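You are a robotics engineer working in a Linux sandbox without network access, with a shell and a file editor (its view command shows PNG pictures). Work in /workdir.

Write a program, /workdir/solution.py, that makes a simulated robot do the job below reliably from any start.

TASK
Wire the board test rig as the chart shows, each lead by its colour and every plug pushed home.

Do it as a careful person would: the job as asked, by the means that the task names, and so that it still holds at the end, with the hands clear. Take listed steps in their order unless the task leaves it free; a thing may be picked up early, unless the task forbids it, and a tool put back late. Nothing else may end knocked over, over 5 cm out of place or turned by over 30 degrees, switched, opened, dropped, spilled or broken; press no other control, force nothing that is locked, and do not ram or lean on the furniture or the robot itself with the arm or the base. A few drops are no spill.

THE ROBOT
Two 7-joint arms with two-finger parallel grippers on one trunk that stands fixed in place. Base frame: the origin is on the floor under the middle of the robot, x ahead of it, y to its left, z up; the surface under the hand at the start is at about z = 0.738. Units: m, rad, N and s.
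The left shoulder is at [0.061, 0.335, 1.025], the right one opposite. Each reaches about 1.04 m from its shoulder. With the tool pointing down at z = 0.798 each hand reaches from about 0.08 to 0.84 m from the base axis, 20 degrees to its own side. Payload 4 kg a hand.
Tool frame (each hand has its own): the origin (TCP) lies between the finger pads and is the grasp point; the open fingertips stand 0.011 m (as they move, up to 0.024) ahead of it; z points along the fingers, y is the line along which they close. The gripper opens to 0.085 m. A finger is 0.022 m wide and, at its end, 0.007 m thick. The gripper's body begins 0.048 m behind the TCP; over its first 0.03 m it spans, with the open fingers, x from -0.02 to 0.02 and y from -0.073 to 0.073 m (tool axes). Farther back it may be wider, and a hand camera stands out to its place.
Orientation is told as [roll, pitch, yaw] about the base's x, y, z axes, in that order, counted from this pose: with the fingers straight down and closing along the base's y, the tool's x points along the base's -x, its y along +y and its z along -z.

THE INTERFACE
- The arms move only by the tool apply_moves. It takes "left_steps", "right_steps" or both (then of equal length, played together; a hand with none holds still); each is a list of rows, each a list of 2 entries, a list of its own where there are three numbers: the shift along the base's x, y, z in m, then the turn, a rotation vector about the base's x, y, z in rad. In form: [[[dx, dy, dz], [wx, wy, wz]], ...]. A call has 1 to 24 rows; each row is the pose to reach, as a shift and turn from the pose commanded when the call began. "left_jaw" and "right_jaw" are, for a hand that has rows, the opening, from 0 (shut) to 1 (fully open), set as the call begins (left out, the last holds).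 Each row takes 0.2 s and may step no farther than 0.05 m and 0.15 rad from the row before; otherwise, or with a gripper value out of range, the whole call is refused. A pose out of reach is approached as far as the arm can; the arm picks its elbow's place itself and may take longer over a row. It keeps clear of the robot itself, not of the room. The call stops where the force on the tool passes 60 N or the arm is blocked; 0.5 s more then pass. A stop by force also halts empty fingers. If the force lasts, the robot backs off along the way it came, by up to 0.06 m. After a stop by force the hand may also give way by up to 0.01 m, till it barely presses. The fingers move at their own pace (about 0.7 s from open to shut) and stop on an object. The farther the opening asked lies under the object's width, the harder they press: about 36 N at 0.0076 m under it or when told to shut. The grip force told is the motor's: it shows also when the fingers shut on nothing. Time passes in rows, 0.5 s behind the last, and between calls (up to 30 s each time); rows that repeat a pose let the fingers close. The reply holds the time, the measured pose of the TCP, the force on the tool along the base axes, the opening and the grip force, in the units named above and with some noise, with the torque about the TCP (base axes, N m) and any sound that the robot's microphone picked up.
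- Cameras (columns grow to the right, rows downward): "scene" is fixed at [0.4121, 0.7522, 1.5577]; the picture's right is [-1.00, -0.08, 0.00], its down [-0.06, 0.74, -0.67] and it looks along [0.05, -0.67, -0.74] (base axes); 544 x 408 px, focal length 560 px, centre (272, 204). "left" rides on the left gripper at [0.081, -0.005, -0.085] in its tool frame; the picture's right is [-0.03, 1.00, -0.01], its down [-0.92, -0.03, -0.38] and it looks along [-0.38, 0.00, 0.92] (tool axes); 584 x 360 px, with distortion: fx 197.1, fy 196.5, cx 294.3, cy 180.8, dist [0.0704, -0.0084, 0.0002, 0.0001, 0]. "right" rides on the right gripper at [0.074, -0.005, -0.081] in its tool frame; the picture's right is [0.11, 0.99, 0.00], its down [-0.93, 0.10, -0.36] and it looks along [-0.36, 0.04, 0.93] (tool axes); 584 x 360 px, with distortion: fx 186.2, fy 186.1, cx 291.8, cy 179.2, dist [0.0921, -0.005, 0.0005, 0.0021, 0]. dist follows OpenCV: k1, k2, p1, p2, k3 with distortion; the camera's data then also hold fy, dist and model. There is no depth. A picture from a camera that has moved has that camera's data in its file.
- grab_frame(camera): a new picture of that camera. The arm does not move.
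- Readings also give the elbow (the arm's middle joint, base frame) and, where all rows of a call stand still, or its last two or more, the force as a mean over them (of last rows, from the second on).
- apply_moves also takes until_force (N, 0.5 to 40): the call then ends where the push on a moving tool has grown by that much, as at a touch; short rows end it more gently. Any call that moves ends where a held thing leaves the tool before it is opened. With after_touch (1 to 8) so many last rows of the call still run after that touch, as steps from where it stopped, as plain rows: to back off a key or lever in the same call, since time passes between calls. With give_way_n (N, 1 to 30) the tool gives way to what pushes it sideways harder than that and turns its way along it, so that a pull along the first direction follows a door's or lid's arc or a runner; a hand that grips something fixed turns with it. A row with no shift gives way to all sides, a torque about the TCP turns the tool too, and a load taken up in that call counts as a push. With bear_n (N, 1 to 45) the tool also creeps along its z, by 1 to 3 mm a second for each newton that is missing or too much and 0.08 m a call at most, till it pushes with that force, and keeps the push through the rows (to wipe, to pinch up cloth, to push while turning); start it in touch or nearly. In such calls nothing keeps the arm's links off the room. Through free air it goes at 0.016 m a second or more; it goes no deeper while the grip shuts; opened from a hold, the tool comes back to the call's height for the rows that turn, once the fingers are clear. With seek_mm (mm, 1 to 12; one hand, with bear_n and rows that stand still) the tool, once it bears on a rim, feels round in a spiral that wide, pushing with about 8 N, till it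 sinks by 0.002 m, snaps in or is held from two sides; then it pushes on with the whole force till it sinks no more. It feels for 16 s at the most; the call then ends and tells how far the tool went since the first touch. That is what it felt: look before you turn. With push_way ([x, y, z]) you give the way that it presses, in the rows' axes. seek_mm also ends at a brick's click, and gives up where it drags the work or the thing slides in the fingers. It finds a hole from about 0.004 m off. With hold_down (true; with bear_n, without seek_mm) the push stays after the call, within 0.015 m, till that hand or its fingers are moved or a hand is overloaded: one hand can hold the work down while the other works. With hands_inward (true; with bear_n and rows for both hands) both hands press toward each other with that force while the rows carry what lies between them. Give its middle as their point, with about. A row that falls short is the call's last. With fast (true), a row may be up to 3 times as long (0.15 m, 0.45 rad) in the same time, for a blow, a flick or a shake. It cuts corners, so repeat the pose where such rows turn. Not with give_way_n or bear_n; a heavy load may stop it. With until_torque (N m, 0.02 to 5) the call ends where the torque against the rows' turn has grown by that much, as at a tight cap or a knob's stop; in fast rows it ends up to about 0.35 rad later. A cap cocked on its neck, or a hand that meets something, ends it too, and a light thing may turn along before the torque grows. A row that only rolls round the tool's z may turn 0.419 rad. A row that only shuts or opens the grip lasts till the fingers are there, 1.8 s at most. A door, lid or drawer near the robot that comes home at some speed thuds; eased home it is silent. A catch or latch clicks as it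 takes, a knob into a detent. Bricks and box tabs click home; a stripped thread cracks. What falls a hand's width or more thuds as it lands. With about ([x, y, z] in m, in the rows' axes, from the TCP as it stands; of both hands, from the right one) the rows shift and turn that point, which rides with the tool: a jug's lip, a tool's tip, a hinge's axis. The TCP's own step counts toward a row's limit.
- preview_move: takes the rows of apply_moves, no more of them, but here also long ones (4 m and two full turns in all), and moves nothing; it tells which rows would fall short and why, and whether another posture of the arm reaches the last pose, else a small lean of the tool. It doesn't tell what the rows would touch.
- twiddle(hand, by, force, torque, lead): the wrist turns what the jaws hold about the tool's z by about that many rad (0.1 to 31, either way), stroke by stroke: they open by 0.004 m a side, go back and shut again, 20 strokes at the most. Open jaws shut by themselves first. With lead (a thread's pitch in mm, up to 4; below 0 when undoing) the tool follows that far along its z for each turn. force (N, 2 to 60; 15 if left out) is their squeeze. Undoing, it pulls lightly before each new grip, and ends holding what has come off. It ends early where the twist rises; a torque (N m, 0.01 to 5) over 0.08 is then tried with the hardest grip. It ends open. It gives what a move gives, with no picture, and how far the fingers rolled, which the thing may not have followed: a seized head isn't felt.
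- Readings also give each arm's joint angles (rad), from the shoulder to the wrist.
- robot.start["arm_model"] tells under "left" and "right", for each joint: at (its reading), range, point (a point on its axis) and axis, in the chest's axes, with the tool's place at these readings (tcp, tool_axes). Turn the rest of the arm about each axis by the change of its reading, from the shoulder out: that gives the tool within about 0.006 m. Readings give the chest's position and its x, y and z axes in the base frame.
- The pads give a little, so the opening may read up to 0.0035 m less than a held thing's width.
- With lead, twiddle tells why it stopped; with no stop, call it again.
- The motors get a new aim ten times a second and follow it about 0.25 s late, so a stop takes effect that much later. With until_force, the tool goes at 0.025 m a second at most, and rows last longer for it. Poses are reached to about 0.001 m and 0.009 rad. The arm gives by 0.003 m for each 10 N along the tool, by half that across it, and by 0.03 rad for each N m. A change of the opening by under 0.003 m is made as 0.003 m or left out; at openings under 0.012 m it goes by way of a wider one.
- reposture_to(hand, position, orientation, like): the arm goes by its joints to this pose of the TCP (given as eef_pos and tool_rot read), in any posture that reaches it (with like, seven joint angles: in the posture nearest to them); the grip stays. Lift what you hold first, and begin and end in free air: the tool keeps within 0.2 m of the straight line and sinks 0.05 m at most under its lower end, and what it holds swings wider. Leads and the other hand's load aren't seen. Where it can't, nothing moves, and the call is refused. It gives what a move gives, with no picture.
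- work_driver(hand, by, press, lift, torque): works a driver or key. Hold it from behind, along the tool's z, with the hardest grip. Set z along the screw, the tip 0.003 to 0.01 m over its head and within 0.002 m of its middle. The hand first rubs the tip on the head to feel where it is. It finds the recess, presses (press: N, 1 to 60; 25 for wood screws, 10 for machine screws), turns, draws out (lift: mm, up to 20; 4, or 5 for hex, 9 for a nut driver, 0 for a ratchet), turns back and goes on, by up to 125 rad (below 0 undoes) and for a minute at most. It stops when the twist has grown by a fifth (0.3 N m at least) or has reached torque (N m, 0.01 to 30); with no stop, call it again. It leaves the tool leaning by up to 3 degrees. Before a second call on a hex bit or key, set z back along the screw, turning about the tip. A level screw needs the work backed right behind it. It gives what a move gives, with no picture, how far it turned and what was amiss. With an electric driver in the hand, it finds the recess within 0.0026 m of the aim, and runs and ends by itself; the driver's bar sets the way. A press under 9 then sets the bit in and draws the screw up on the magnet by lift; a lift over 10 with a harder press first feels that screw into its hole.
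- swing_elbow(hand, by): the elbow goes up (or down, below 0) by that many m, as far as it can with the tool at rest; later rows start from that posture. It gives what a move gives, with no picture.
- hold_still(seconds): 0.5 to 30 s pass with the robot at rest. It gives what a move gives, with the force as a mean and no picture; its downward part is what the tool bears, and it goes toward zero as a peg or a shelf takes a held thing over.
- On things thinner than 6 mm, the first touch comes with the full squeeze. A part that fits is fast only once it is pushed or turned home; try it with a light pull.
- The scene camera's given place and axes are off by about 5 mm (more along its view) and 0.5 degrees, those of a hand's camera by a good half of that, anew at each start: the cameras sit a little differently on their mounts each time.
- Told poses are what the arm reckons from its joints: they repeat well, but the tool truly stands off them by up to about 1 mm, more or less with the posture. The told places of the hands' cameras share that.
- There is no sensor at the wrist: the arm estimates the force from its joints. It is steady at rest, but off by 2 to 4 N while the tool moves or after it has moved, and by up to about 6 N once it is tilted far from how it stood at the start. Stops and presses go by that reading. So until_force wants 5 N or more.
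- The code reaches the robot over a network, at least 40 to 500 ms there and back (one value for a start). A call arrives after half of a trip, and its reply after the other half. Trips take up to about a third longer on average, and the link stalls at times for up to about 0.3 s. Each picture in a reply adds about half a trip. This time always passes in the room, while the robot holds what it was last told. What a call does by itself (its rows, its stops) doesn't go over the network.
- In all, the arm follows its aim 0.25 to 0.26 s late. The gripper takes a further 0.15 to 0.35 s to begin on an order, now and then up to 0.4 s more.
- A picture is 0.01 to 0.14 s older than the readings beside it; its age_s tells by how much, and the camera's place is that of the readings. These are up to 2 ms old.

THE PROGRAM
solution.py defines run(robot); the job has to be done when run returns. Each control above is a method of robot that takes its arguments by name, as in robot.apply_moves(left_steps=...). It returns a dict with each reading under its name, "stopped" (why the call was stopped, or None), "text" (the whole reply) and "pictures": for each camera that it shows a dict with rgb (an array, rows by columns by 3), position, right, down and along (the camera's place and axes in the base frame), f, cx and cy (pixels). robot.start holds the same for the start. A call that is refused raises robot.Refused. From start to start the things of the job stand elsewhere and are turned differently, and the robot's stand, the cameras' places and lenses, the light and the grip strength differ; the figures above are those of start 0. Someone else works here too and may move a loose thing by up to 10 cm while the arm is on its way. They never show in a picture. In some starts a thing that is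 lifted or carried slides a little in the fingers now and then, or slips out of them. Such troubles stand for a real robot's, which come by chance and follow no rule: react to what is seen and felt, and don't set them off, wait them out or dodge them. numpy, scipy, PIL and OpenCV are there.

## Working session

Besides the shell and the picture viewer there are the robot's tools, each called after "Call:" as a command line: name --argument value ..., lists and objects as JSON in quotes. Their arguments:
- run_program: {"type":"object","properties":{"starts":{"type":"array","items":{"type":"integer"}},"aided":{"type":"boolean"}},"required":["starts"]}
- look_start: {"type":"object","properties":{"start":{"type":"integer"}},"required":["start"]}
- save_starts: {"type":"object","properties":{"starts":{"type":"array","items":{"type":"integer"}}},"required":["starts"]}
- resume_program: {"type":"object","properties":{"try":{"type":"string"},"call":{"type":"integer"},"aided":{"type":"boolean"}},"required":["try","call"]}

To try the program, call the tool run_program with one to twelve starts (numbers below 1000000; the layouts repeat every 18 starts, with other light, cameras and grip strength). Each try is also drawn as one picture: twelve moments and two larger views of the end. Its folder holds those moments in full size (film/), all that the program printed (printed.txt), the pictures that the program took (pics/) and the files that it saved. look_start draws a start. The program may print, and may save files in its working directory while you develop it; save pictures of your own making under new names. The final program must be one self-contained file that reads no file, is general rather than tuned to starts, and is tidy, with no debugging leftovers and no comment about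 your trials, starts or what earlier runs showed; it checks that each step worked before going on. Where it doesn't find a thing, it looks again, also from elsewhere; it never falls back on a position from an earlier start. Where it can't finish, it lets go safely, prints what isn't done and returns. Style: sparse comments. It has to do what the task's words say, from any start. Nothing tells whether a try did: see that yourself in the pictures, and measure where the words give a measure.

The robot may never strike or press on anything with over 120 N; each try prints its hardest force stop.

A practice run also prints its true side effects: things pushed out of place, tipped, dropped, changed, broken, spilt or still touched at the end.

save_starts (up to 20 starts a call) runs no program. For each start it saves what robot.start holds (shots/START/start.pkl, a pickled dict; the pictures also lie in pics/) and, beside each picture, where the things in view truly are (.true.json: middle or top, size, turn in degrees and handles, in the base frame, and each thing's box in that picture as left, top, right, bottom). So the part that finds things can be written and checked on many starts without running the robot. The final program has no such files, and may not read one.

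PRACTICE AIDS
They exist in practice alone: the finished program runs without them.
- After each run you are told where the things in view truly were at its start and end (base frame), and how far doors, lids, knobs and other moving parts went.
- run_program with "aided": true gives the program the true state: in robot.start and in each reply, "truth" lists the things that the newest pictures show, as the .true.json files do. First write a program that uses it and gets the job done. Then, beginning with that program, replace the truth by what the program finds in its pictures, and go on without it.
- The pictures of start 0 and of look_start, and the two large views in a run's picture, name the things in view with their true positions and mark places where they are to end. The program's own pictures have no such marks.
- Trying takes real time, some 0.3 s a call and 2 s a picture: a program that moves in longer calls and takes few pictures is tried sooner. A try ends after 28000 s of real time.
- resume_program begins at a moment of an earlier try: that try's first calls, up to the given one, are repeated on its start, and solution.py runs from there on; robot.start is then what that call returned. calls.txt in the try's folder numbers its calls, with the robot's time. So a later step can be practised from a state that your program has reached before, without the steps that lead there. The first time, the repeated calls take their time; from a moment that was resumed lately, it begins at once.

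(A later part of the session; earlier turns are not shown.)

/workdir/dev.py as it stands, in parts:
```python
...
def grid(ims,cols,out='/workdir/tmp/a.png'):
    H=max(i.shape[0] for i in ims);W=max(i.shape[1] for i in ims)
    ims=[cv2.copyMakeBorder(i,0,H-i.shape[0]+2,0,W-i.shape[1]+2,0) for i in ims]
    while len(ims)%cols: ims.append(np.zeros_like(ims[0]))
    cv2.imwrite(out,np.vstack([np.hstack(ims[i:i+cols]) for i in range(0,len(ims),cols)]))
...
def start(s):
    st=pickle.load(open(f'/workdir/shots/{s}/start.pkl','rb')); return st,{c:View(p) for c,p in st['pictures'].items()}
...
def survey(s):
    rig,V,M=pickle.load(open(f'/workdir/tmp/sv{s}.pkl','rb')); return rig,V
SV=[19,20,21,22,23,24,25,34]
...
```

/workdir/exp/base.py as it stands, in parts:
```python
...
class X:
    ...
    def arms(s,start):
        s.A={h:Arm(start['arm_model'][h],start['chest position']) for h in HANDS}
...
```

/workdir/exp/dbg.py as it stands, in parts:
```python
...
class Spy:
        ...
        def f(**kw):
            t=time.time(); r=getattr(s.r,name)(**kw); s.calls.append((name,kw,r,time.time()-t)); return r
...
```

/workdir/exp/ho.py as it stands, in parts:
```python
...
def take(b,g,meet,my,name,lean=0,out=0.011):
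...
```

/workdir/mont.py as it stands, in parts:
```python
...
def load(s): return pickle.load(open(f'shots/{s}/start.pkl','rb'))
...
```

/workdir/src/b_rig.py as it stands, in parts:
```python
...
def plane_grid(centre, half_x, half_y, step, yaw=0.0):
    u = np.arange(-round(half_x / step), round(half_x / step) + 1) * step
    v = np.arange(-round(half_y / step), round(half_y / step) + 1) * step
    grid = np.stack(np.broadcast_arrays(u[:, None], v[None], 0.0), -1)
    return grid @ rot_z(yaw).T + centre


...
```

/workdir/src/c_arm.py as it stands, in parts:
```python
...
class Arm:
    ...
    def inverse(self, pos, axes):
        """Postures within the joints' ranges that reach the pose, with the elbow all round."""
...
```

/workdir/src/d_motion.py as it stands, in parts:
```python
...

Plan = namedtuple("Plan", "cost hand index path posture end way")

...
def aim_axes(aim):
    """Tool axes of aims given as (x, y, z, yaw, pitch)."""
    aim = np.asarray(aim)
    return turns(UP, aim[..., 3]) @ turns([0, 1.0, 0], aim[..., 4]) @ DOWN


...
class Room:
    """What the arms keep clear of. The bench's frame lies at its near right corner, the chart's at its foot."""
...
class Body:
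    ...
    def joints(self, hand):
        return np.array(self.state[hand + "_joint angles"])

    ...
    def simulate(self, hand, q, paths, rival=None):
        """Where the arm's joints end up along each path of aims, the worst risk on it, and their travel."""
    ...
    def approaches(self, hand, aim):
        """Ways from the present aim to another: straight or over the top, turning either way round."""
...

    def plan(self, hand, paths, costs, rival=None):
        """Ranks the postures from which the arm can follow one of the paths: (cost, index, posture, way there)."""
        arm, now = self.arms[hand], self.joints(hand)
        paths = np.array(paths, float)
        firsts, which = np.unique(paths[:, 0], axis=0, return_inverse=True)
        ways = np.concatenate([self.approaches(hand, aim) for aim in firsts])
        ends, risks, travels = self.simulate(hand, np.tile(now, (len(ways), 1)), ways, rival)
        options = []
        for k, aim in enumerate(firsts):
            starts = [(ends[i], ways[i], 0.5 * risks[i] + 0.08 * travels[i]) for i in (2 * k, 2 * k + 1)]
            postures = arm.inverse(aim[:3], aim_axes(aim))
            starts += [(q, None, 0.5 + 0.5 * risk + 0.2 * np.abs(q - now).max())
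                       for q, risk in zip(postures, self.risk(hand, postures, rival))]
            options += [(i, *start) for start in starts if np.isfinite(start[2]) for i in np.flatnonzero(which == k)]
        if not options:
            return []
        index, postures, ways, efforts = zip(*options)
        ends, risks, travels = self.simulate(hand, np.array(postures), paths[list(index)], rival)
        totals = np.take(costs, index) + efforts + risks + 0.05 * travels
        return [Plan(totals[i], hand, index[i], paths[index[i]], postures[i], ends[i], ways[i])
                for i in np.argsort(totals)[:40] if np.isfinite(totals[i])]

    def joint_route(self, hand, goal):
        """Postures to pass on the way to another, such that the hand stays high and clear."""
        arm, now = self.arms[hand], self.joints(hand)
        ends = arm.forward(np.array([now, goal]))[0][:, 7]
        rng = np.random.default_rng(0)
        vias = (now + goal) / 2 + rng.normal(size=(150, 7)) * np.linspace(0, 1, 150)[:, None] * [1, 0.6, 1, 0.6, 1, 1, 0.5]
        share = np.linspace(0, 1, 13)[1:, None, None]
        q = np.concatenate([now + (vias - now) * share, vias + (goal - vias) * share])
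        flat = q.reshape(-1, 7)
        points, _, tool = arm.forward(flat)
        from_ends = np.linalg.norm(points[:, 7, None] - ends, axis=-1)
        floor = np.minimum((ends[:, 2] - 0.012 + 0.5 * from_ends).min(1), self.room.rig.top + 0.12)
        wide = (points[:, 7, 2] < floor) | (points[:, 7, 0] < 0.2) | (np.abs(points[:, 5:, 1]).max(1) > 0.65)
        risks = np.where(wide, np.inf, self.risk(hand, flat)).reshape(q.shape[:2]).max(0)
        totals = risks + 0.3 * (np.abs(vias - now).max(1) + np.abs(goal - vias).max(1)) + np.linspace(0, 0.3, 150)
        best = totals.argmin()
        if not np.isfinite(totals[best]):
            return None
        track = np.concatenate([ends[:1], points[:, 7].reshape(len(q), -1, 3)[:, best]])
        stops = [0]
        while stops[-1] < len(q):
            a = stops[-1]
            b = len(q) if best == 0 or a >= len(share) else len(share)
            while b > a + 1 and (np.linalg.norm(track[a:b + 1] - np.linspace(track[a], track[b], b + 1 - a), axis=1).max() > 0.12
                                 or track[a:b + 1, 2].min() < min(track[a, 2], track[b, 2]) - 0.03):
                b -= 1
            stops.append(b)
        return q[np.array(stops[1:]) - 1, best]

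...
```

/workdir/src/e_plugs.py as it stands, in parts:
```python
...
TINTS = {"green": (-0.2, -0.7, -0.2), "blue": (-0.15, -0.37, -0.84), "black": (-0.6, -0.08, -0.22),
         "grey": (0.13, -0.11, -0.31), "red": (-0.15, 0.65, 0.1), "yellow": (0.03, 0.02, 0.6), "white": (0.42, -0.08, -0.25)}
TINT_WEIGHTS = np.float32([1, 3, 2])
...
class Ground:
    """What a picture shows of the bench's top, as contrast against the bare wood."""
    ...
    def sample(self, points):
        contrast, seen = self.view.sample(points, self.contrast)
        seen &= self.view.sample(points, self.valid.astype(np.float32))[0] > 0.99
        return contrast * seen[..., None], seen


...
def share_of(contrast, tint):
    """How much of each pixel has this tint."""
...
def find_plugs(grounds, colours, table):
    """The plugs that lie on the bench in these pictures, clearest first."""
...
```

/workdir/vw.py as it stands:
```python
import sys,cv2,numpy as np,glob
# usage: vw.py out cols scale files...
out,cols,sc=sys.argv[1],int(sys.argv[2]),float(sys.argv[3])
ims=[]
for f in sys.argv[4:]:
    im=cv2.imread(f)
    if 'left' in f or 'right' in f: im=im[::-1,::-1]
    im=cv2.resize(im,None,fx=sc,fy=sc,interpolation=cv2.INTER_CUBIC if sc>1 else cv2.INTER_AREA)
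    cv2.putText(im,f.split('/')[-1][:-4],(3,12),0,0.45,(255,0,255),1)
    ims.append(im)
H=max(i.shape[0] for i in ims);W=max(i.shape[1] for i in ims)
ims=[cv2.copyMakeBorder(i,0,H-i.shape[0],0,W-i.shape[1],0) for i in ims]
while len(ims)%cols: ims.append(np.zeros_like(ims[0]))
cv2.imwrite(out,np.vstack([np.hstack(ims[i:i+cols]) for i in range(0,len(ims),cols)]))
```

```bash
cd /workdir && python3 vw.py tmp/a.png 3 1 runs/016_start0/pics/005_right.png runs/016_start0/pics/014_left.png runs/016_start0/pics/015_right.png runs/016_start0/pics/019_left.png runs/016_start0/pics/020_right.png runs/016_start0/pics/025_left.png runs/016_start0/pics/026_right.png runs/016_start0/pics/031_left.png runs/018_start0/pics/032_scene.png; cat runs/016_start0/printed.txt; cat runs/018_start0/printed.txt | cut -c1-260; tail -45 runs/018_start0/solution.py
```

```text
[(np.float64(0.3), np.int64(0), False), (np.float64(0.98), np.int64(0), True), (np.float64(1.04), np.int64(0), True)]
7 grip [ 0.5235 -0.2903  0.7624] e [ 0.2  0.3 -0.2] p0.1 F [-0.4, 1.2, 0.5] w 0.0095 ([0.517, -0.289, 0.743], -94.0, 90)
8 meet [ 0.47   -0.1352  0.982 ] e [ 0.   0.2 -0.6] p-44.9 F [-0.1, -1.4, -0.9] w 0.0095 ([0.47, -0.117, 0.973], 91.0, 45)
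13 near [ 0.4696 -0.0816  1.0082] e [-0.4 -0.3 -0.5] p45.0 F [0.2, 0.8, 0.9] w 0.0304 ([0.47, -0.117, 0.973], 91.0, 45)
14 at [ 0.4696 -0.0953  0.9943] e [-0.4  0.2 -0.2] p45.0 F [0.1, 1.2, 1.0] w 0.0304 ([0.47, -0.117, 0.973], 91.0, 45)
17 take [ 0.47   -0.095   0.9945] e [ 0.   0.5 -0. ] p45.0 F [0.9, 1.0, 1.2] w 0.0095 ([0.47, -0.117, 0.973], 91.0, 45)
17 giver [ 0.47   -0.1351  0.9822] e [ 0.   0.3 -0.4] p-44.8 F [-0.3, -0.9, -0.9] w 0.0095 ([0.47, -0.117, 0.973], 91.0, 45)
18 free [ 0.4697 -0.0951  0.9945] e [-0.3  0.4 -0. ] p45.0 F [0.5, 1.1, 0.8] w 0.0095 ([0.47, -0.117, 0.973], 91.0, 45)
19 away [ 0.4699 -0.0948  0.9944] e [-0.1  0.7 -0.1] p45.0 F [1.1, 0.9, 0.6] w 0.0095 ([0.47, -0.116, 0.973], 91.0, 45)
24 hover [ 0.5703 -0.052   0.8445] e [-0.5  0.2  0.6] p0.0 F [-0.3, 0.7, 0.4] w 0.0095 ([0.57, -0.052, 0.814], 91.0, 1)
[ 0.5708 -0.0522  0.7882]
[(np.float64(1.31), np.int64(0), False), (np.float64(1.33), np.int64(1), True), (np.float64(1.59), np.int64(1), True)]
7 grip [ 0.5839 -0.3408  0.7627] e [ 0.1 -0.2  0.1] p-0.1 F [0.5, 1.4, 1.7] w 0.0088
9 meet [ 0.4696 -0.1337  1.1795] e [-0.4  0.2 -0.1] p-45.1 F [-0.6, -2.2, -0.1] w 0.0092
14 near [ 0.4693 -0.0819  1.208 ] e [-0.7  0.1  0. ] p45.1 F [0.7, 2.0, 0.9] w 0.0304
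15 at [ 0.47   -0.0962  1.1941] e [ 0.  -0.   0.3] p45.1 F [1.0, 1.0, 0.7] w 0.0304
18 take [ 0.4699 -0.0961  1.1939] e [-0.1  0.1  0.1] p45.1 F [-0.2, 1.5, 0.5] w 0.0088
18 giver [ 0.4701 -0.134   1.1794] e [ 0.1 -0.1 -0.2] p-45.1 F [-0.5, -0.2, 0.0] w 0.0092
19 free [ 0.47   -0.0961  1.1939] e [0.  0.1 0.1] p45.1 F [-0.1, 1.3, 0.5] w 0.0088
20 away [ 0.4699 -0.0961  1.1939] e [-0.1  0.1  0.1] p45.1 F [0.3, 1.4, 0.4] w 0.0088
30 hover [0.4886 0.1453 0.8328] e [-0.5 -0.2 -0.1] p0.0 F [0.4, 0.6, 1.1] w 0.0088
[0.4891 0.1455 0.7882]
32 seek [0.49   0.1449 0.8263] e [ 0.9 -0.6 -6.6] p-0.5 F [-2.4, 4.1, 4.6] w 0.0088 the left tool went since the first touch: [0.0007, -0.0002, -0.0021]
18.1
34 pull [0.4914 0.142  0.8448] e [ 2.3 -3.5 -8.1] p0.0 F [0.8, 0.4, -1.1] w 0.0088
37 hover [0.4912 0.1423 0.8307] e [ 2.1 -3.2 -2.2] p-0.3 F [-2.4, 1.6, 14.3] w 0.0092
[0.4891 0.1455 0.7882]
39 seek [0.4883 0.1461 0.8219] e [0. 0. 0.] p-0.2 F [0.0, 1.0, 2.3] w 0.0088 the left tool went since the first touch: [-0.003, 0.0036, -0.0088] heard: snap stopped in row 3 (left hand): it sank and bears again, or is held from two sides; the comm
8.600000000000009
41 pull [0.4884 0.1453 0.8415] e [ 0.1 -0.8 -0.4] p-0.2 F [1.4, 1.1, -1.4] w 0.0088 heard: pop
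44 hover [0.4891 0.1457 0.8322] e [-0.   0.2 -0.7] p-0.1 F [1.0, 1.2, 0.0] w 0.0092
[0.4891 0.1455 0.7882]
46 seek [0.4897 0.1451 0.8218] e [0. 0. 0.] p0.2 F [0.6, -0.1, -0.3] w 0.0092 the left tool went since the first touch: [0.0003, -0.0001, -0.0063] heard: snap stopped in row 3 (left hand): it sank and bears again, or is held from two sides; the comm
4.799999999999997
48 pull [0.4902 0.1449 0.8414] e [ 0.5 -0.2 -0.4] p0.1 F [-0.3, 0.4, -1.3] w 0.0088 heard: pop
def pick(b,h,c,head,pin,half,name,meet,share=0.009):
    rig=b.room.rig; a=rot_z(D(head))[:,0]; yaw=D(head+180)
    nose=np.array(c)+a*(half-pin)
    held=np.array([share-FINGER_HALF,0,FINGER_END-(nose[2]-rig.table-0.0007)])
    p=aim_at(nose,held,yaw,0); my=D(90 if h=='right' else 270)
    paths=[]
    for k in (0,1):
        t=wrap(my-yaw); t-=k*np.copysign(2*np.pi,t)
        paths.append([raised(p,0.08),p,raised(p,0.15),aim_at(meet,held,yaw+t,D(-45))])
    plans=b.plan(h,paths,np.zeros(2)); print([(round(p.cost,2),p.index,p.way is None) for p in plans[:3]])
    p=b.start_best(plans).path
    b.look(h)
    b.move(h,raised(p[1],0.015),jaw=0.028); b.move(h,p[1],step=0.005); b.grip(h,0); show(b,h,'grip',name)
    b.move(h,*p[2:]); show(b,h,'meet',name)
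    return p[-1][3]
def take(b,g,meet,my,name,lean=0,out=0.011):
    h=other(g); held=np.array([0,0,FINGER_END+out])
    at=aim_at(meet,held,my,D(45+lean)); pre=aim_at(meet,held+[0,0,0.09],my,D(45+lean))
    b.go(h,[pre]); b.grip(h,0.03); b.look(h); b.look(g)
    b.move(h,aim_at(meet,held+[0,0,0.02],my,D(45+lean)),step=0.02); show(b,h,'near',name)
    b.move(h,at,step=0.005); show(b,h,'at',name); b.look(h); b.look(g)
    b.grip(h,0); show(b,h,'take',name); show(b,g,'giver',name)
    b.grip(g,0.03); show(b,h,'free',name)
    b.shift(g,-0.04*b.pose(g)[1][:,2]); show(b,h,'away',name); b.look(h); b.look(g)
    return held


def run(robot):
    b=body0(robot); N='white wide'; rig=b.room.rig
    b.go('left',[[0.45,0.2,1.0,D(90),D(45)]])
    meet=np.array([0.47,-0.12,1.17])
    my=pick(b,'right',[0.579,-0.350,0.746],63,0.009,0.0165,N,meet,0.008)
    held=take(b,'right',meet,my,N,out=0.010)
    b.shift('right',[0,-0.12,0.02])
    h='left'; b.look('scene')
    p=rig.world([-0.06,0.30,0]); 
    b.move(h,aim_at([p[0],p[1],1.17],held,my,0)); b.look('scene')
    b.move(h,aim_at([p[0],p[1],1.0],held,my,0)); b.look('scene')
    for yaw in (90,270,90):
        ins=aim_at(rig.socket('FLASHER USB'),held+[0,0,0.009],rig.yaw+D(yaw),0)
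        b.move(h,raised(ins,0.04)); b.move(h,raised(ins,0.002),step=0.02); show(b,h,'hover',N); b.look(h); print(rig.socket('FLASHER USB'))
        t=b.state['clock']
        b.move(h,*[b.aims[h]]*3,bear_n=30,seek_mm=4); show(b,h,'seek',N); print(b.state['clock']-t); b.look(h)
        b.shift(h,[0,0,0.02],step=0.002,until_force=40); show(b,h,'pull',N)
    b.robot.save()
```

View /workdir/tmp/a.png

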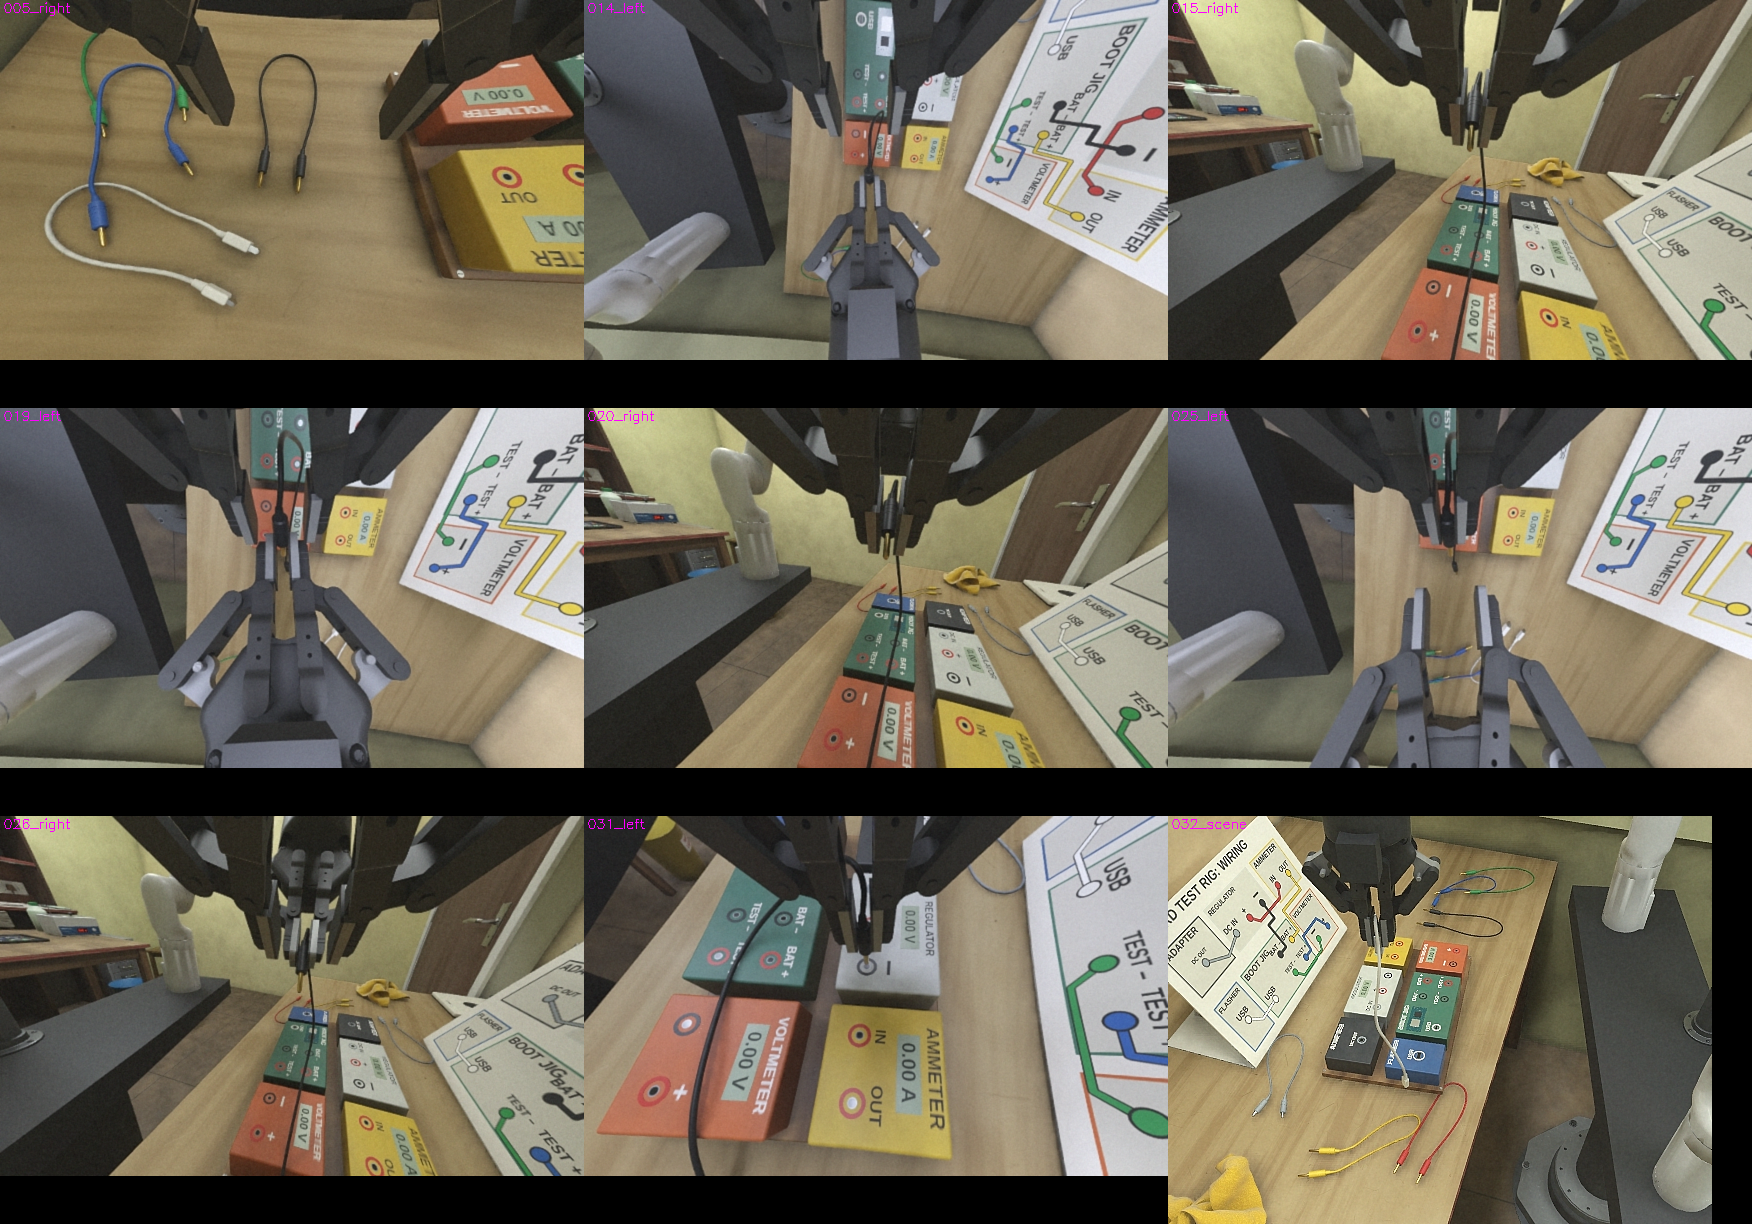

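```bash
cd /workdir && cat > t9.py <<'E'
from dev import *
for s in range(0,18,1):
    st,V=start(s); print(s,np.array(st['left_eef_pos']),np.array(st['right_eef_pos']),st['left_tool_rot'],round(V['left'].f[0]),round(V['right'].f[0]))
R=pickle.load(open('rooms.pkl','rb')); print(type(R),R[0] if not isinstance(R,dict) else list(R.items())[0])
C=pickle.load(open('runs/018_start0/calls.pkl','rb'))
for c in C:
    if c[1].get('seek_mm'): print({k:v for k,v in c[2].items() if k not in('pictures','truth') and 'right' not in k and 'chest' not in k})
C=pickle.load(open('runs/016_start0/calls.pkl','rb'))
print(C[-1][2].keys()); print([t for t in C[-1][2]['truth']][:16])
E
python3 t9.py | cut -c1-2600; cat runs/016_start0/pics/031_left.json; head -12 runs/016_start0/calls.txt | cut -c1-150
```

```text
0 [0.5326 0.1083 1.0094] [ 0.5299 -0.3351  1.013 ] [-0.002, 0.0, 0.0] 197 186
1 [0.4956 0.2237 1.0357] [ 0.5092 -0.1902  1.0385] [0.0, -0.001, 0.0] 219 224
2 [0.4986 0.2177 1.0133] [ 0.4851 -0.2461  1.034 ] [0.0, -0.002, 0.002] 218 184
3 [0.474  0.266  1.0838] [ 0.4461 -0.112   1.0887] [0.0, 0.0, 0.0] 225 180
4 [0.5    0.346  1.0818] [ 0.4402 -0.1328  1.0716] [0.002, 0.0, 0.0] 183 206
5 [0.4529 0.3007 1.1022] [ 0.5271 -0.1324  1.0232] [0.0, -0.002, 0.002] 239 197
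6 [0.493  0.229  1.0667] [ 0.4218 -0.1845  1.0661] [0.0, -0.002, 0.0] 212 222
7 [0.3983 0.2297 1.1092] [ 0.5369 -0.083   1.018 ] [0.003, -0.002, 0.0] 220 233
8 [0.5311 0.1145 1.0077] [ 0.509  -0.3693  1.0551] [0.002, 0.0, 0.0] 215 220
9 [0.4487 0.1011 1.0482] [ 0.4733 -0.2676  1.0799] [0.0, -0.002, 0.0] 224 208
10 [0.5307 0.3256 0.9934] [ 0.5259 -0.1359  1.0313] [0.0, 0.0, 0.002] 182 188
11 [0.4975 0.2198 1.0556] [ 0.4279 -0.1692  1.058 ] [0.0, -0.002, 0.001] 214 208
12 [0.4954 0.2233 1.0036] [ 0.4865 -0.2412  1.0193] [0.0, -0.001, 0.0] 232 206
13 [0.5308 0.3334 1.0498] [ 0.4438 -0.122   1.1098] [0.0, 0.0, 0.0] 207 228
14 [0.5106 0.2792 0.9986] [ 0.3731 -0.0479  1.0661] [0.0, -0.002, 0.002] 209 207
15 [0.4359 0.1487 1.0977] [ 0.4389 -0.1339  1.0769] [-0.002, 0.0, 0.0] 232 196
16 [0.4698 0.2735 1.0805] [ 0.4994 -0.2157  1.0066] [0.002, 0.0, 0.002] 206 221
17 [0.454  0.2994 1.0303] [ 0.4472 -0.1087  1.0691] [0.0, -0.002, 0.0] 201 193
<class 'dict'> (0, (<b_rig.Rig object at 0x7fb148ba79d0>, <a_geom.Frame object at 0x7fb148feef90>))
{'stopped': None, 'text': "clock: 70.0\nleft_eef_pos: [0.49, 0.1449, 0.8263]\nleft_tool_rot: [0.01, -0.009, 1.468]\nleft_wrist_force: [-2.4, 4.1, 4.6]\nleft_mean force: [-0.26, 0.32, 8.2]\nleft_wrist_torque: [0.26, 0.29, 0.03]\nleft_width: 0.0088\nleft_grasp_force: 36.5\nleft_joint angles: [0.23, 0.668, -0.272, 1.717, 0.241, 0.803, 1.056]\nleft_elbow: [0.3139, 0.2759, 1.356]\nright_eef_pos: [0.4697, -0.282, 1.2278]\nright_tool_rot: [-0.002, -0.787, 1.573]\nright_wrist_force: [0.7, 0.5, 0.4]\nright_mean force: [0.67, 0.39, 0.32]\nright_wrist_torque: [-0.05, -0.07, -0.02]\nright_width: 0.0301\nright_grasp_force: 0.0\nright_joint angles: [-0.035, 0.333, 0.564, 1.203, -0.904, 2.018, -1.215]\nright_elbow: [0.2001, -0.3409, 1.4211]\nleft joints allow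 a turn about the tool's z of: [2.793, -5.236]\nthe left tool went since the first touch: [0.0007, -0.0002, -0.0021]\nchest position: [0.0, -0.0, 1.0249]\nchest axes: [[1.0, 0.0, 0.0001], [0.0, 1.0, -0.0001], [-0.0001, 0.0001, 1.0]]", 'clock': 70.0, 'left_eef_pos': [0.49, 0.1449, 0.8263], 'left_tool_rot': [0.01, -0.009, 1.468], 'left_wrist_force': [-2.4, 4.1, 4.6], 'left_mean force': [-0.26, 0.32, 8.2], 'left_wrist_torque': [0.26, 0.29, 0.03], 'left_width': 0.0088, 'left_grasp_force': 36.5, 'left_joint angles': [0.23, 0.668, -0.272, 1.717, 0.241, 0.803, 1.056], 'left_elbow': [0.3139, 0.2759, 1.356], "left joints allow a turn about the tool's z of": [2.793, -5.236], 'the left tool went since the first touch': [0.0007, -0.0002, -0.0021]}
{'stopped': 'stopped in row 3 (left hand): it sank and bears again, or is held from two sides; the commanded pose is now the measured one', 'text': "clock: 89.9\nleft_eef_pos: [0.4883, 0.1461, 0.8219]\nleft_tool_rot: [0.033, -0.004, -1.668]\nleft_wrist_force: [0.0, 1.0, 2.3]\nleft_mean force: [-0.32, 0.37, 10.3]\nleft_wrist_torque: [-0.11, -0.09, -0.04]\nleft_width: 0.0088\nleft_grasp_force: 35.8\nleft_joint angles: [0.759, 0.67, 0.532, 1.799, -0.466, 0.766, -1.463]\nleft_elbow: [0.2548, 0.1531, 1.3529]\nright_eef_pos: [0.4698, -0.2821, 1.2276]\nright_tool_rot: [-0.002, -0.787, 1.573]\nright_wrist_force: [-1.2, -1.1, -1.0]\nright_mean force: [-0.23, -0.36, 0.5]\nright_wrist_torque: [0.26, -0.31, -0.27]\nright_width: 0.0301\nright_grasp_force: 0.1\nright_joint angles: [-0.035, 0.333, 0.562, 1.203, -0.904, 2.018, -1.215]\nright_elbow: [0.2009, -0.3409, 1.4211]\nleft joints allow a turn about the tool's z of: [5.934, -2.094]\nthe left tool went since the first touch: [-0.003, 0.0036, -0.0088]\nchest position: [0.0001, -0.0001, 1.0249]\nchest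 axes: [[1.0, 0.0, 0.0], [0.0, 1.0, 0.0], [0.0, 0.0, 1.0]]\nheard: snap\nstopped in row 3 (left hand): it sank and bears again, or is held from two sides; the commanded pose is now the measured one", 'clock': 89.9, 'left_eef_pos': [0.4883, 0.1461, 0.8219], 'left_tool_rot': [0.033, -0.004, -1.668], 'left_wrist_force': [0.0, 1.0, 2.3], 'left_mean force': [-0.32, 0.37, 10.3], 'left_wrist_torque': [-0.11, -0.09, -0.04], 'left_width': 0.0088, 'left_grasp_force': 35.8, 'left_joint angles': [0.759, 0.67, 0.532, 1.799, -0.466, 0.766, -1.463], 'left_elbow': [0.2548, 0.1531, 1.3529], "left joints allow a turn about the tool's z of": [5.934, -2.094], 'the left tool went since the first touch': [-0.003, 0.0036, -0.0088], 'heard': 'snap', 'stopped in row 3 (left hand)': 'it sank and bears again, or is held from two sides; the commanded pose is now the measured one'}
{'stopped': 'stopped in row 3 (left hand): it sank and bears again, or is held from two sides; the commanded pose is now the measured one', 'text': "clock: 106.1\nleft_eef_pos: [0.4897, 0.1451, 0.8218]\nleft_tool_rot: [0.005, 0.003, 1.463]\nleft_wrist_force: [0.6, -0.1, -0.3]\nleft_mean force: [-1.28, 1.78, 11.12]\nleft_wrist_torque: [-0.03, -0.11, -0.1]\nleft_width: 0.0092\nleft_grasp_force: 36.1\nleft_joint angles: [0.208, 0.674, -0.297, 1.733, 0.255, 0.777, 1.052]\nleft_elbow: [0.317, 0.2819, 1.355]\nright_eef_pos: [0.4698, -0.282, 1.2276]\nright_tool_rot: [-0.002, -0.787, 1.573]\nright_wrist_force: [0.6, -1.1, -0.8]\nright_mean force: [-0.1, -1.48, 0.04]\nright_wrist_torque: [0.26, -0.12, -0.11]\nright_width: 0.0301\nright_grasp_force: 0.1\nright_joint angles: [-0.035, 0.333, 0.562, 1.203, -0.904, 2.018, -1.215]\nright_elbow: [0.201, -0.3411, 1.421]\nleft joints allow a turn about the tool's z of: [2.793, -5.236]\nthe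 left tool went since the first touch: [0.0003, -0.0001, -0.0063]\nchest position: [0.0001, -0.0001, 1.0249]\nchest axes: [[1.0, 0.0, 0.0], [0.0, 1.0, 0.0], [0.0, 0.0, 1.0]]\nheard: snap\nstopped in row 3 (left hand): it sank and bears again, or is held from two sides; the commanded pose is now the measured one", 'clock': 106.1, 'left_eef_pos': [0.4897, 0.1451, 0.8218], 'left_tool_rot': [0.005, 0.003, 1.463], 'left_wrist_force': [0.6, -0.1, -0.3], 'left_mean force': [-1.28, 1.78, 11.12], 'left_wrist_torque': [-0.03, -0.11, -0.1], 'left_width': 0.0092, 'left_grasp_force': 36.1, 'left_joint angles': [0.208, 0.674, -0.297, 1.733, 0.255, 0.777, 1.052], 'left_elbow': [0.317, 0.2819, 1.355], "left joints allow a turn about the tool's z of": [2.793, -5.236], 'the left tool went since the first touch': [0.0003, -0.0001, -0.0063], 'heard': 'snap', 'stopped in row 3 (left hand)': 'it sank and bears again, or is held from two sides; the commanded pose is now the measured one'}
dict_keys(['stopped', 'text', 'taken', 'truth', 'pictures'])
[{'name': 'grey test lead', 'centre': [0.74, 0.143, 0.74], 'corners': [[0.718, 0.22, 0.743], [0.728, 0.081, 0.739], [0.767, 0.087, 0.739], [0.746, 0.224, 0.743]], 'top_z': 0.743}, {'name': 'grey barrel plug', 'centre': [0.714, 0.243, 0.743], 'size': [0.01, 0.01, 0.036], 'yaw': 8.0, 'tilt': 90, 'foot_top_z': [0.738, 0.747]}, {'name': 'grey barrel plug', 'centre': [0.756, 0.246, 0.743], 'size': [0.01, 0.01, 0.036], 'yaw': -24.0, 'tilt': 90, 'foot_top_z': [0.738, 0.747]}, {'name': 'red test lead', 'centre': [0.442, 0.235, 0.74], 'corners': [[0.405, 0.182, 0.74], [0.434, 0.168, 0.74], [0.493, 0.302, 0.742], [0.455, 0.316, 0.743]], 'top_z': 0.743}, {'name': 'red banana plug', 'centre': [0.465, 0.342, 0.743], 'size': [0.01, 0.01, 0.043], 'yaw': -21.0, 'tilt':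 90, 'foot_top_z': [0.738, 0.747]}, {'name': 'red banana plug', 'centre': [0.503, 0.327, 0.743], 'size': [0.01, 0.01, 0.043], 'yaw': 159.0, 'tilt': 90, 'foot_top_z': [0.738, 0.747]}, {'name': 'yellow test lead', 'centre': [0.542, 0.289, 0.74], 'corners': [[0.48, 0.254, 0.74], [0.488, 0.238, 0.74], [0.611, 0.353, 0.742], [0.611, 0.353, 0.742]], 'top_z': 0.743}, {'name': 'yellow banana plug', 'centre': [0.638, 0.359, 0.743], 'size': [0.01, 0.01, 0.043], 'yaw': 102.0, 'tilt': 90, 'foot_top_z': [0.738, 0.747]}, {'name': 'yellow banana plug', 'centre': [0.631, 0.317, 0.742], 'size': [0.01, 0.01, 0.043], 'yaw': -90.0, 'tilt': 90, 'foot_top_z': [0.738, 0.747]}, {'name': 'black test lead', 'centre': [0.499, -0.067, 0.811], 'corners': [[0.473, -0.188, 0.774], [0.473, -0.188, 0.774], [0.572, -0.05, 0.857], [0.503, -0.009, 0.812]], 'top_z': 0.862}, {'name': 'black banana plug', 'centre': [0.57, -0.052, 0.813], 'size': [0.01, 0.01, 0.043], 'yaw': 91.0, 'tilt': 1, 'foot_top_z': [0.792, 0.835]}, {'name': 'black banana plug', 'centre': [0.471, -0.207, 0.754], 'size': [0.01, 0.01, 0.043], 'yaw': 37.0, 'tilt': 44, 'foot_top_z': [0.734, 0.774]}, {'name': 'blue test lead', 'centre': [0.412, -0.465, 0.744], 'corners': [[0.352, -0.44, 0.74], [0.352, -0.485, 0.744], [0.515, -0.481, 0.743], [0.462, -0.423, 0.743]], 'top_z': 0.749}, {'name': 'green test lead', 'centre': [0.319, -0.481, 0.74], 'corners': [[0.263, -0.47, 0.739], [0.278, -0.523, 0.739], [0.402, -0.503, 0.743], [0.386, -0.416, 0.742]], 'top_z': 0.743}, {'name': 'green banana plug', 'centre': [0.413, -0.412, 0.743], 'size': [0.01, 0.01, 0.043], 'yaw': -84.0, 'tilt': 90, 'foot_top_z': [0.738, 0.747]}, {'name': 'green banana plug', 'centre': [0.428, -0.494, 0.742], 'size': [0.01, 0.01, 0.043], 'yaw': 111.0, 'tilt': 90, 'foot_top_z': [0.738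, 0.747]}]
{"position": [0.5761, -0.132, 0.9288], "right": [-0.9995, 0.0285, 0.0103], "down": [0.0303, 0.9236, 0.3822], "along": [0.0013, 0.3823, -0.924], "f": 197.1, "cx": 294.3, "cy": 180.8, "fy": 196.5, "dist": [0.0704, -0.0084, 0.0002, 0.0001, 0], "model": "radial", "age_s": 0.031}1 3.9 s apply_moves
2 7.5 s apply_moves
3 10.9 s apply_moves
4 11.2 s grab_frame
5 13.1 s apply_moves
6 14.7 s apply_moves
7 16.3 s apply_moves
8 20.3 s apply_moves
9 22.9 s apply_moves
10 24.7 s apply_moves
11 25.1 s grab_frame
12 25.5 s grab_frame
```

```bash
cd /workdir && cat > t9.py <<'E'
from dev import *
from scipy.sparse import coo_matrix
from scipy.sparse.csgraph import dijkstra
def trace(g,colour,a,b,table):
    step=0.0015; grid=plane_grid(np.array([*(a+b)[:2]/2,table+0.002]),0.22,0.22,step)
    sh=share_of(g.sample(grid)[0],TINTS[colour]*TINT_WEIGHTS); cost=1/(0.03+cv2.GaussianBlur(sh,(0,0),1))**2
    n=cost.shape[0]; idx=np.arange(n*n).reshape(n,n); I,J,W=[],[],[]
    for di,dj in((0,1),(1,0),(1,1),(1,-1)):
        A=idx[1:-1,1:-1].ravel();B=idx[1+di:n-1+di,1+dj:n-1+dj].ravel(); I.append(A);J.append(B);W.append((cost.ravel()[A]+cost.ravel()[B])*np.hypot(di,dj))
    G=coo_matrix((np.concatenate(W),(np.concatenate(I),np.concatenate(J))),shape=(n*n,n*n))
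    f=lambda p:np.linalg.norm(grid[...,:2]-p[:2],axis=-1).argmin()
    d,pre=dijkstra(G,False,f(a),True); k=f(b); P=[]
    while k>=0: P.append(k); k=pre[k]
    Q=ndimage.gaussian_filter1d(grid.reshape(-1,3)[P],2,axis=0,mode='nearest')
    return np.linalg.norm(np.diff(Q,axis=0),axis=1).sum(),sh.ravel()[P].min()
for s in SV:
    rig,V=survey(s); room=Room(rig,rig.bench,rig.chart); out=[]
    for i in (0,1,5,9):
        g=Ground(V[i],room)
        for c in (['green','blue','black','white'] if g.view.pos[1]<rig.centre[1] else ['grey','red','yellow']):
            P=find_plugs([g],[c],rig.table)
            if len(P)>1 and P[1].score>0.65:
                L,m=trace(g,c,*[p.centre-p.axis*p.kind.body/2 for p in P[:2]],rig.table)
                if m>0.05: out.append('%s %.3f'%(c,L))
    print(s,sorted(out))
E
python3 t9.py
```

```text
19 ['black 0.339', 'blue 0.336', 'blue 0.340', 'grey 0.343', 'red 0.048', 'red 0.050', 'white 0.350', 'white 0.350']
20 ['black 0.340', 'green 0.338']
21 ['green 0.064', 'grey 0.020', 'red 0.040', 'red 0.042', 'white 0.358']
22 ['white 0.356', 'yellow 0.343']
23 ['black 0.073', 'black 0.074']
24 ['black 0.038', 'black 0.112', 'green 0.339', 'grey 0.009', 'grey 0.010', 'white 0.347']
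25 []
34 ['blue 0.072']
```

```bash
cd /workdir
python3 - <<'E'
import re
p='src/d_motion.py'; t=open(p).read()
a=t.index('    def plan(self'); b=t.index('    def joint_route')
t=t[:a]+'''    def ease(self, hand, aim):
        """The least risk of any posture at this aim, the other arm left aside."""
        return self.risk(hand, self.arms[hand].inverse(aim[:3], aim_axes(aim)), False).min(initial=np.inf)

    def plan(self, hand, paths, costs, rival=None, laden=False):
        """Ranks the ways to take up and follow one of the paths. A laden hand doesn't change its posture for it."""
        arm, now = self.arms[hand], self.joints(hand)
        paths = np.array(paths, float)
        wrists = paths[..., :3] - arm.hand * aim_axes(paths)[..., 2] - arm.shoulder
        usable = np.flatnonzero((np.linalg.norm(wrists, axis=-1).max(1) < arm.upper + arm.fore) & np.isfinite(costs))
        if not len(usable):
            return []
        firsts, which = np.unique(paths[usable, 0], axis=0, return_inverse=True)

        def ranked(starts):
            options = [(i, *start) for k, *start in starts if np.isfinite(start[2]) for i in usable[which == k]]
            if not options:
                return []
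            index, postures, ways, efforts = zip(*options)
            _, risks, travels = self.simulate(hand, np.array(postures), paths[list(index)], rival)
            totals = np.take(costs, index) + efforts + risks + 0.05 * travels
            return [Plan(totals[i], hand, index[i], paths[index[i]], postures[i], ways[i])
                    for i in np.argsort(totals)[:20] if np.isfinite(totals[i])]

        ways = np.concatenate([self.approaches(hand, aim) for aim in firsts])
        ends, risks, travels = self.simulate(hand, np.tile(now, (len(ways), 1)), ways)
        plans = ranked([(i // 2, ends[i], ways[i], 0.5 * risks[i] + 0.08 * travels[i]) for i in range(len(ways))])
        if not laden and not (plans and plans[0].cost < np.take(costs, usable).min() + 1.1):
            postures = [arm.inverse(aim[:3], aim_axes(aim)) for aim in firsts]
            plans += ranked([(k, q, None, 0.6 + 0.5 * risk + 0.2 * np.abs(q - now).max())
                             for k, some in enumerate(postures) for q, risk in zip(some, self.risk(hand, some))])
        return plans

'''+t[b:]
t=t.replace('"cost hand index path posture end way"','"cost hand index path posture way"')
open(p,'w').write(t)
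E
grep -n "def move" -A28 src/d_motion.py | head -5
```

```text
115:    def move(self, hand, *aims, step=0.04, jaw=None, **options):
116-        """Goes straight from aim to aim; tells whether the hand got there unstopped."""
117-        rows, last = [], self.aims[hand]
118-        for aim in aims:
119-            d = np.asarray(aim) - last
```

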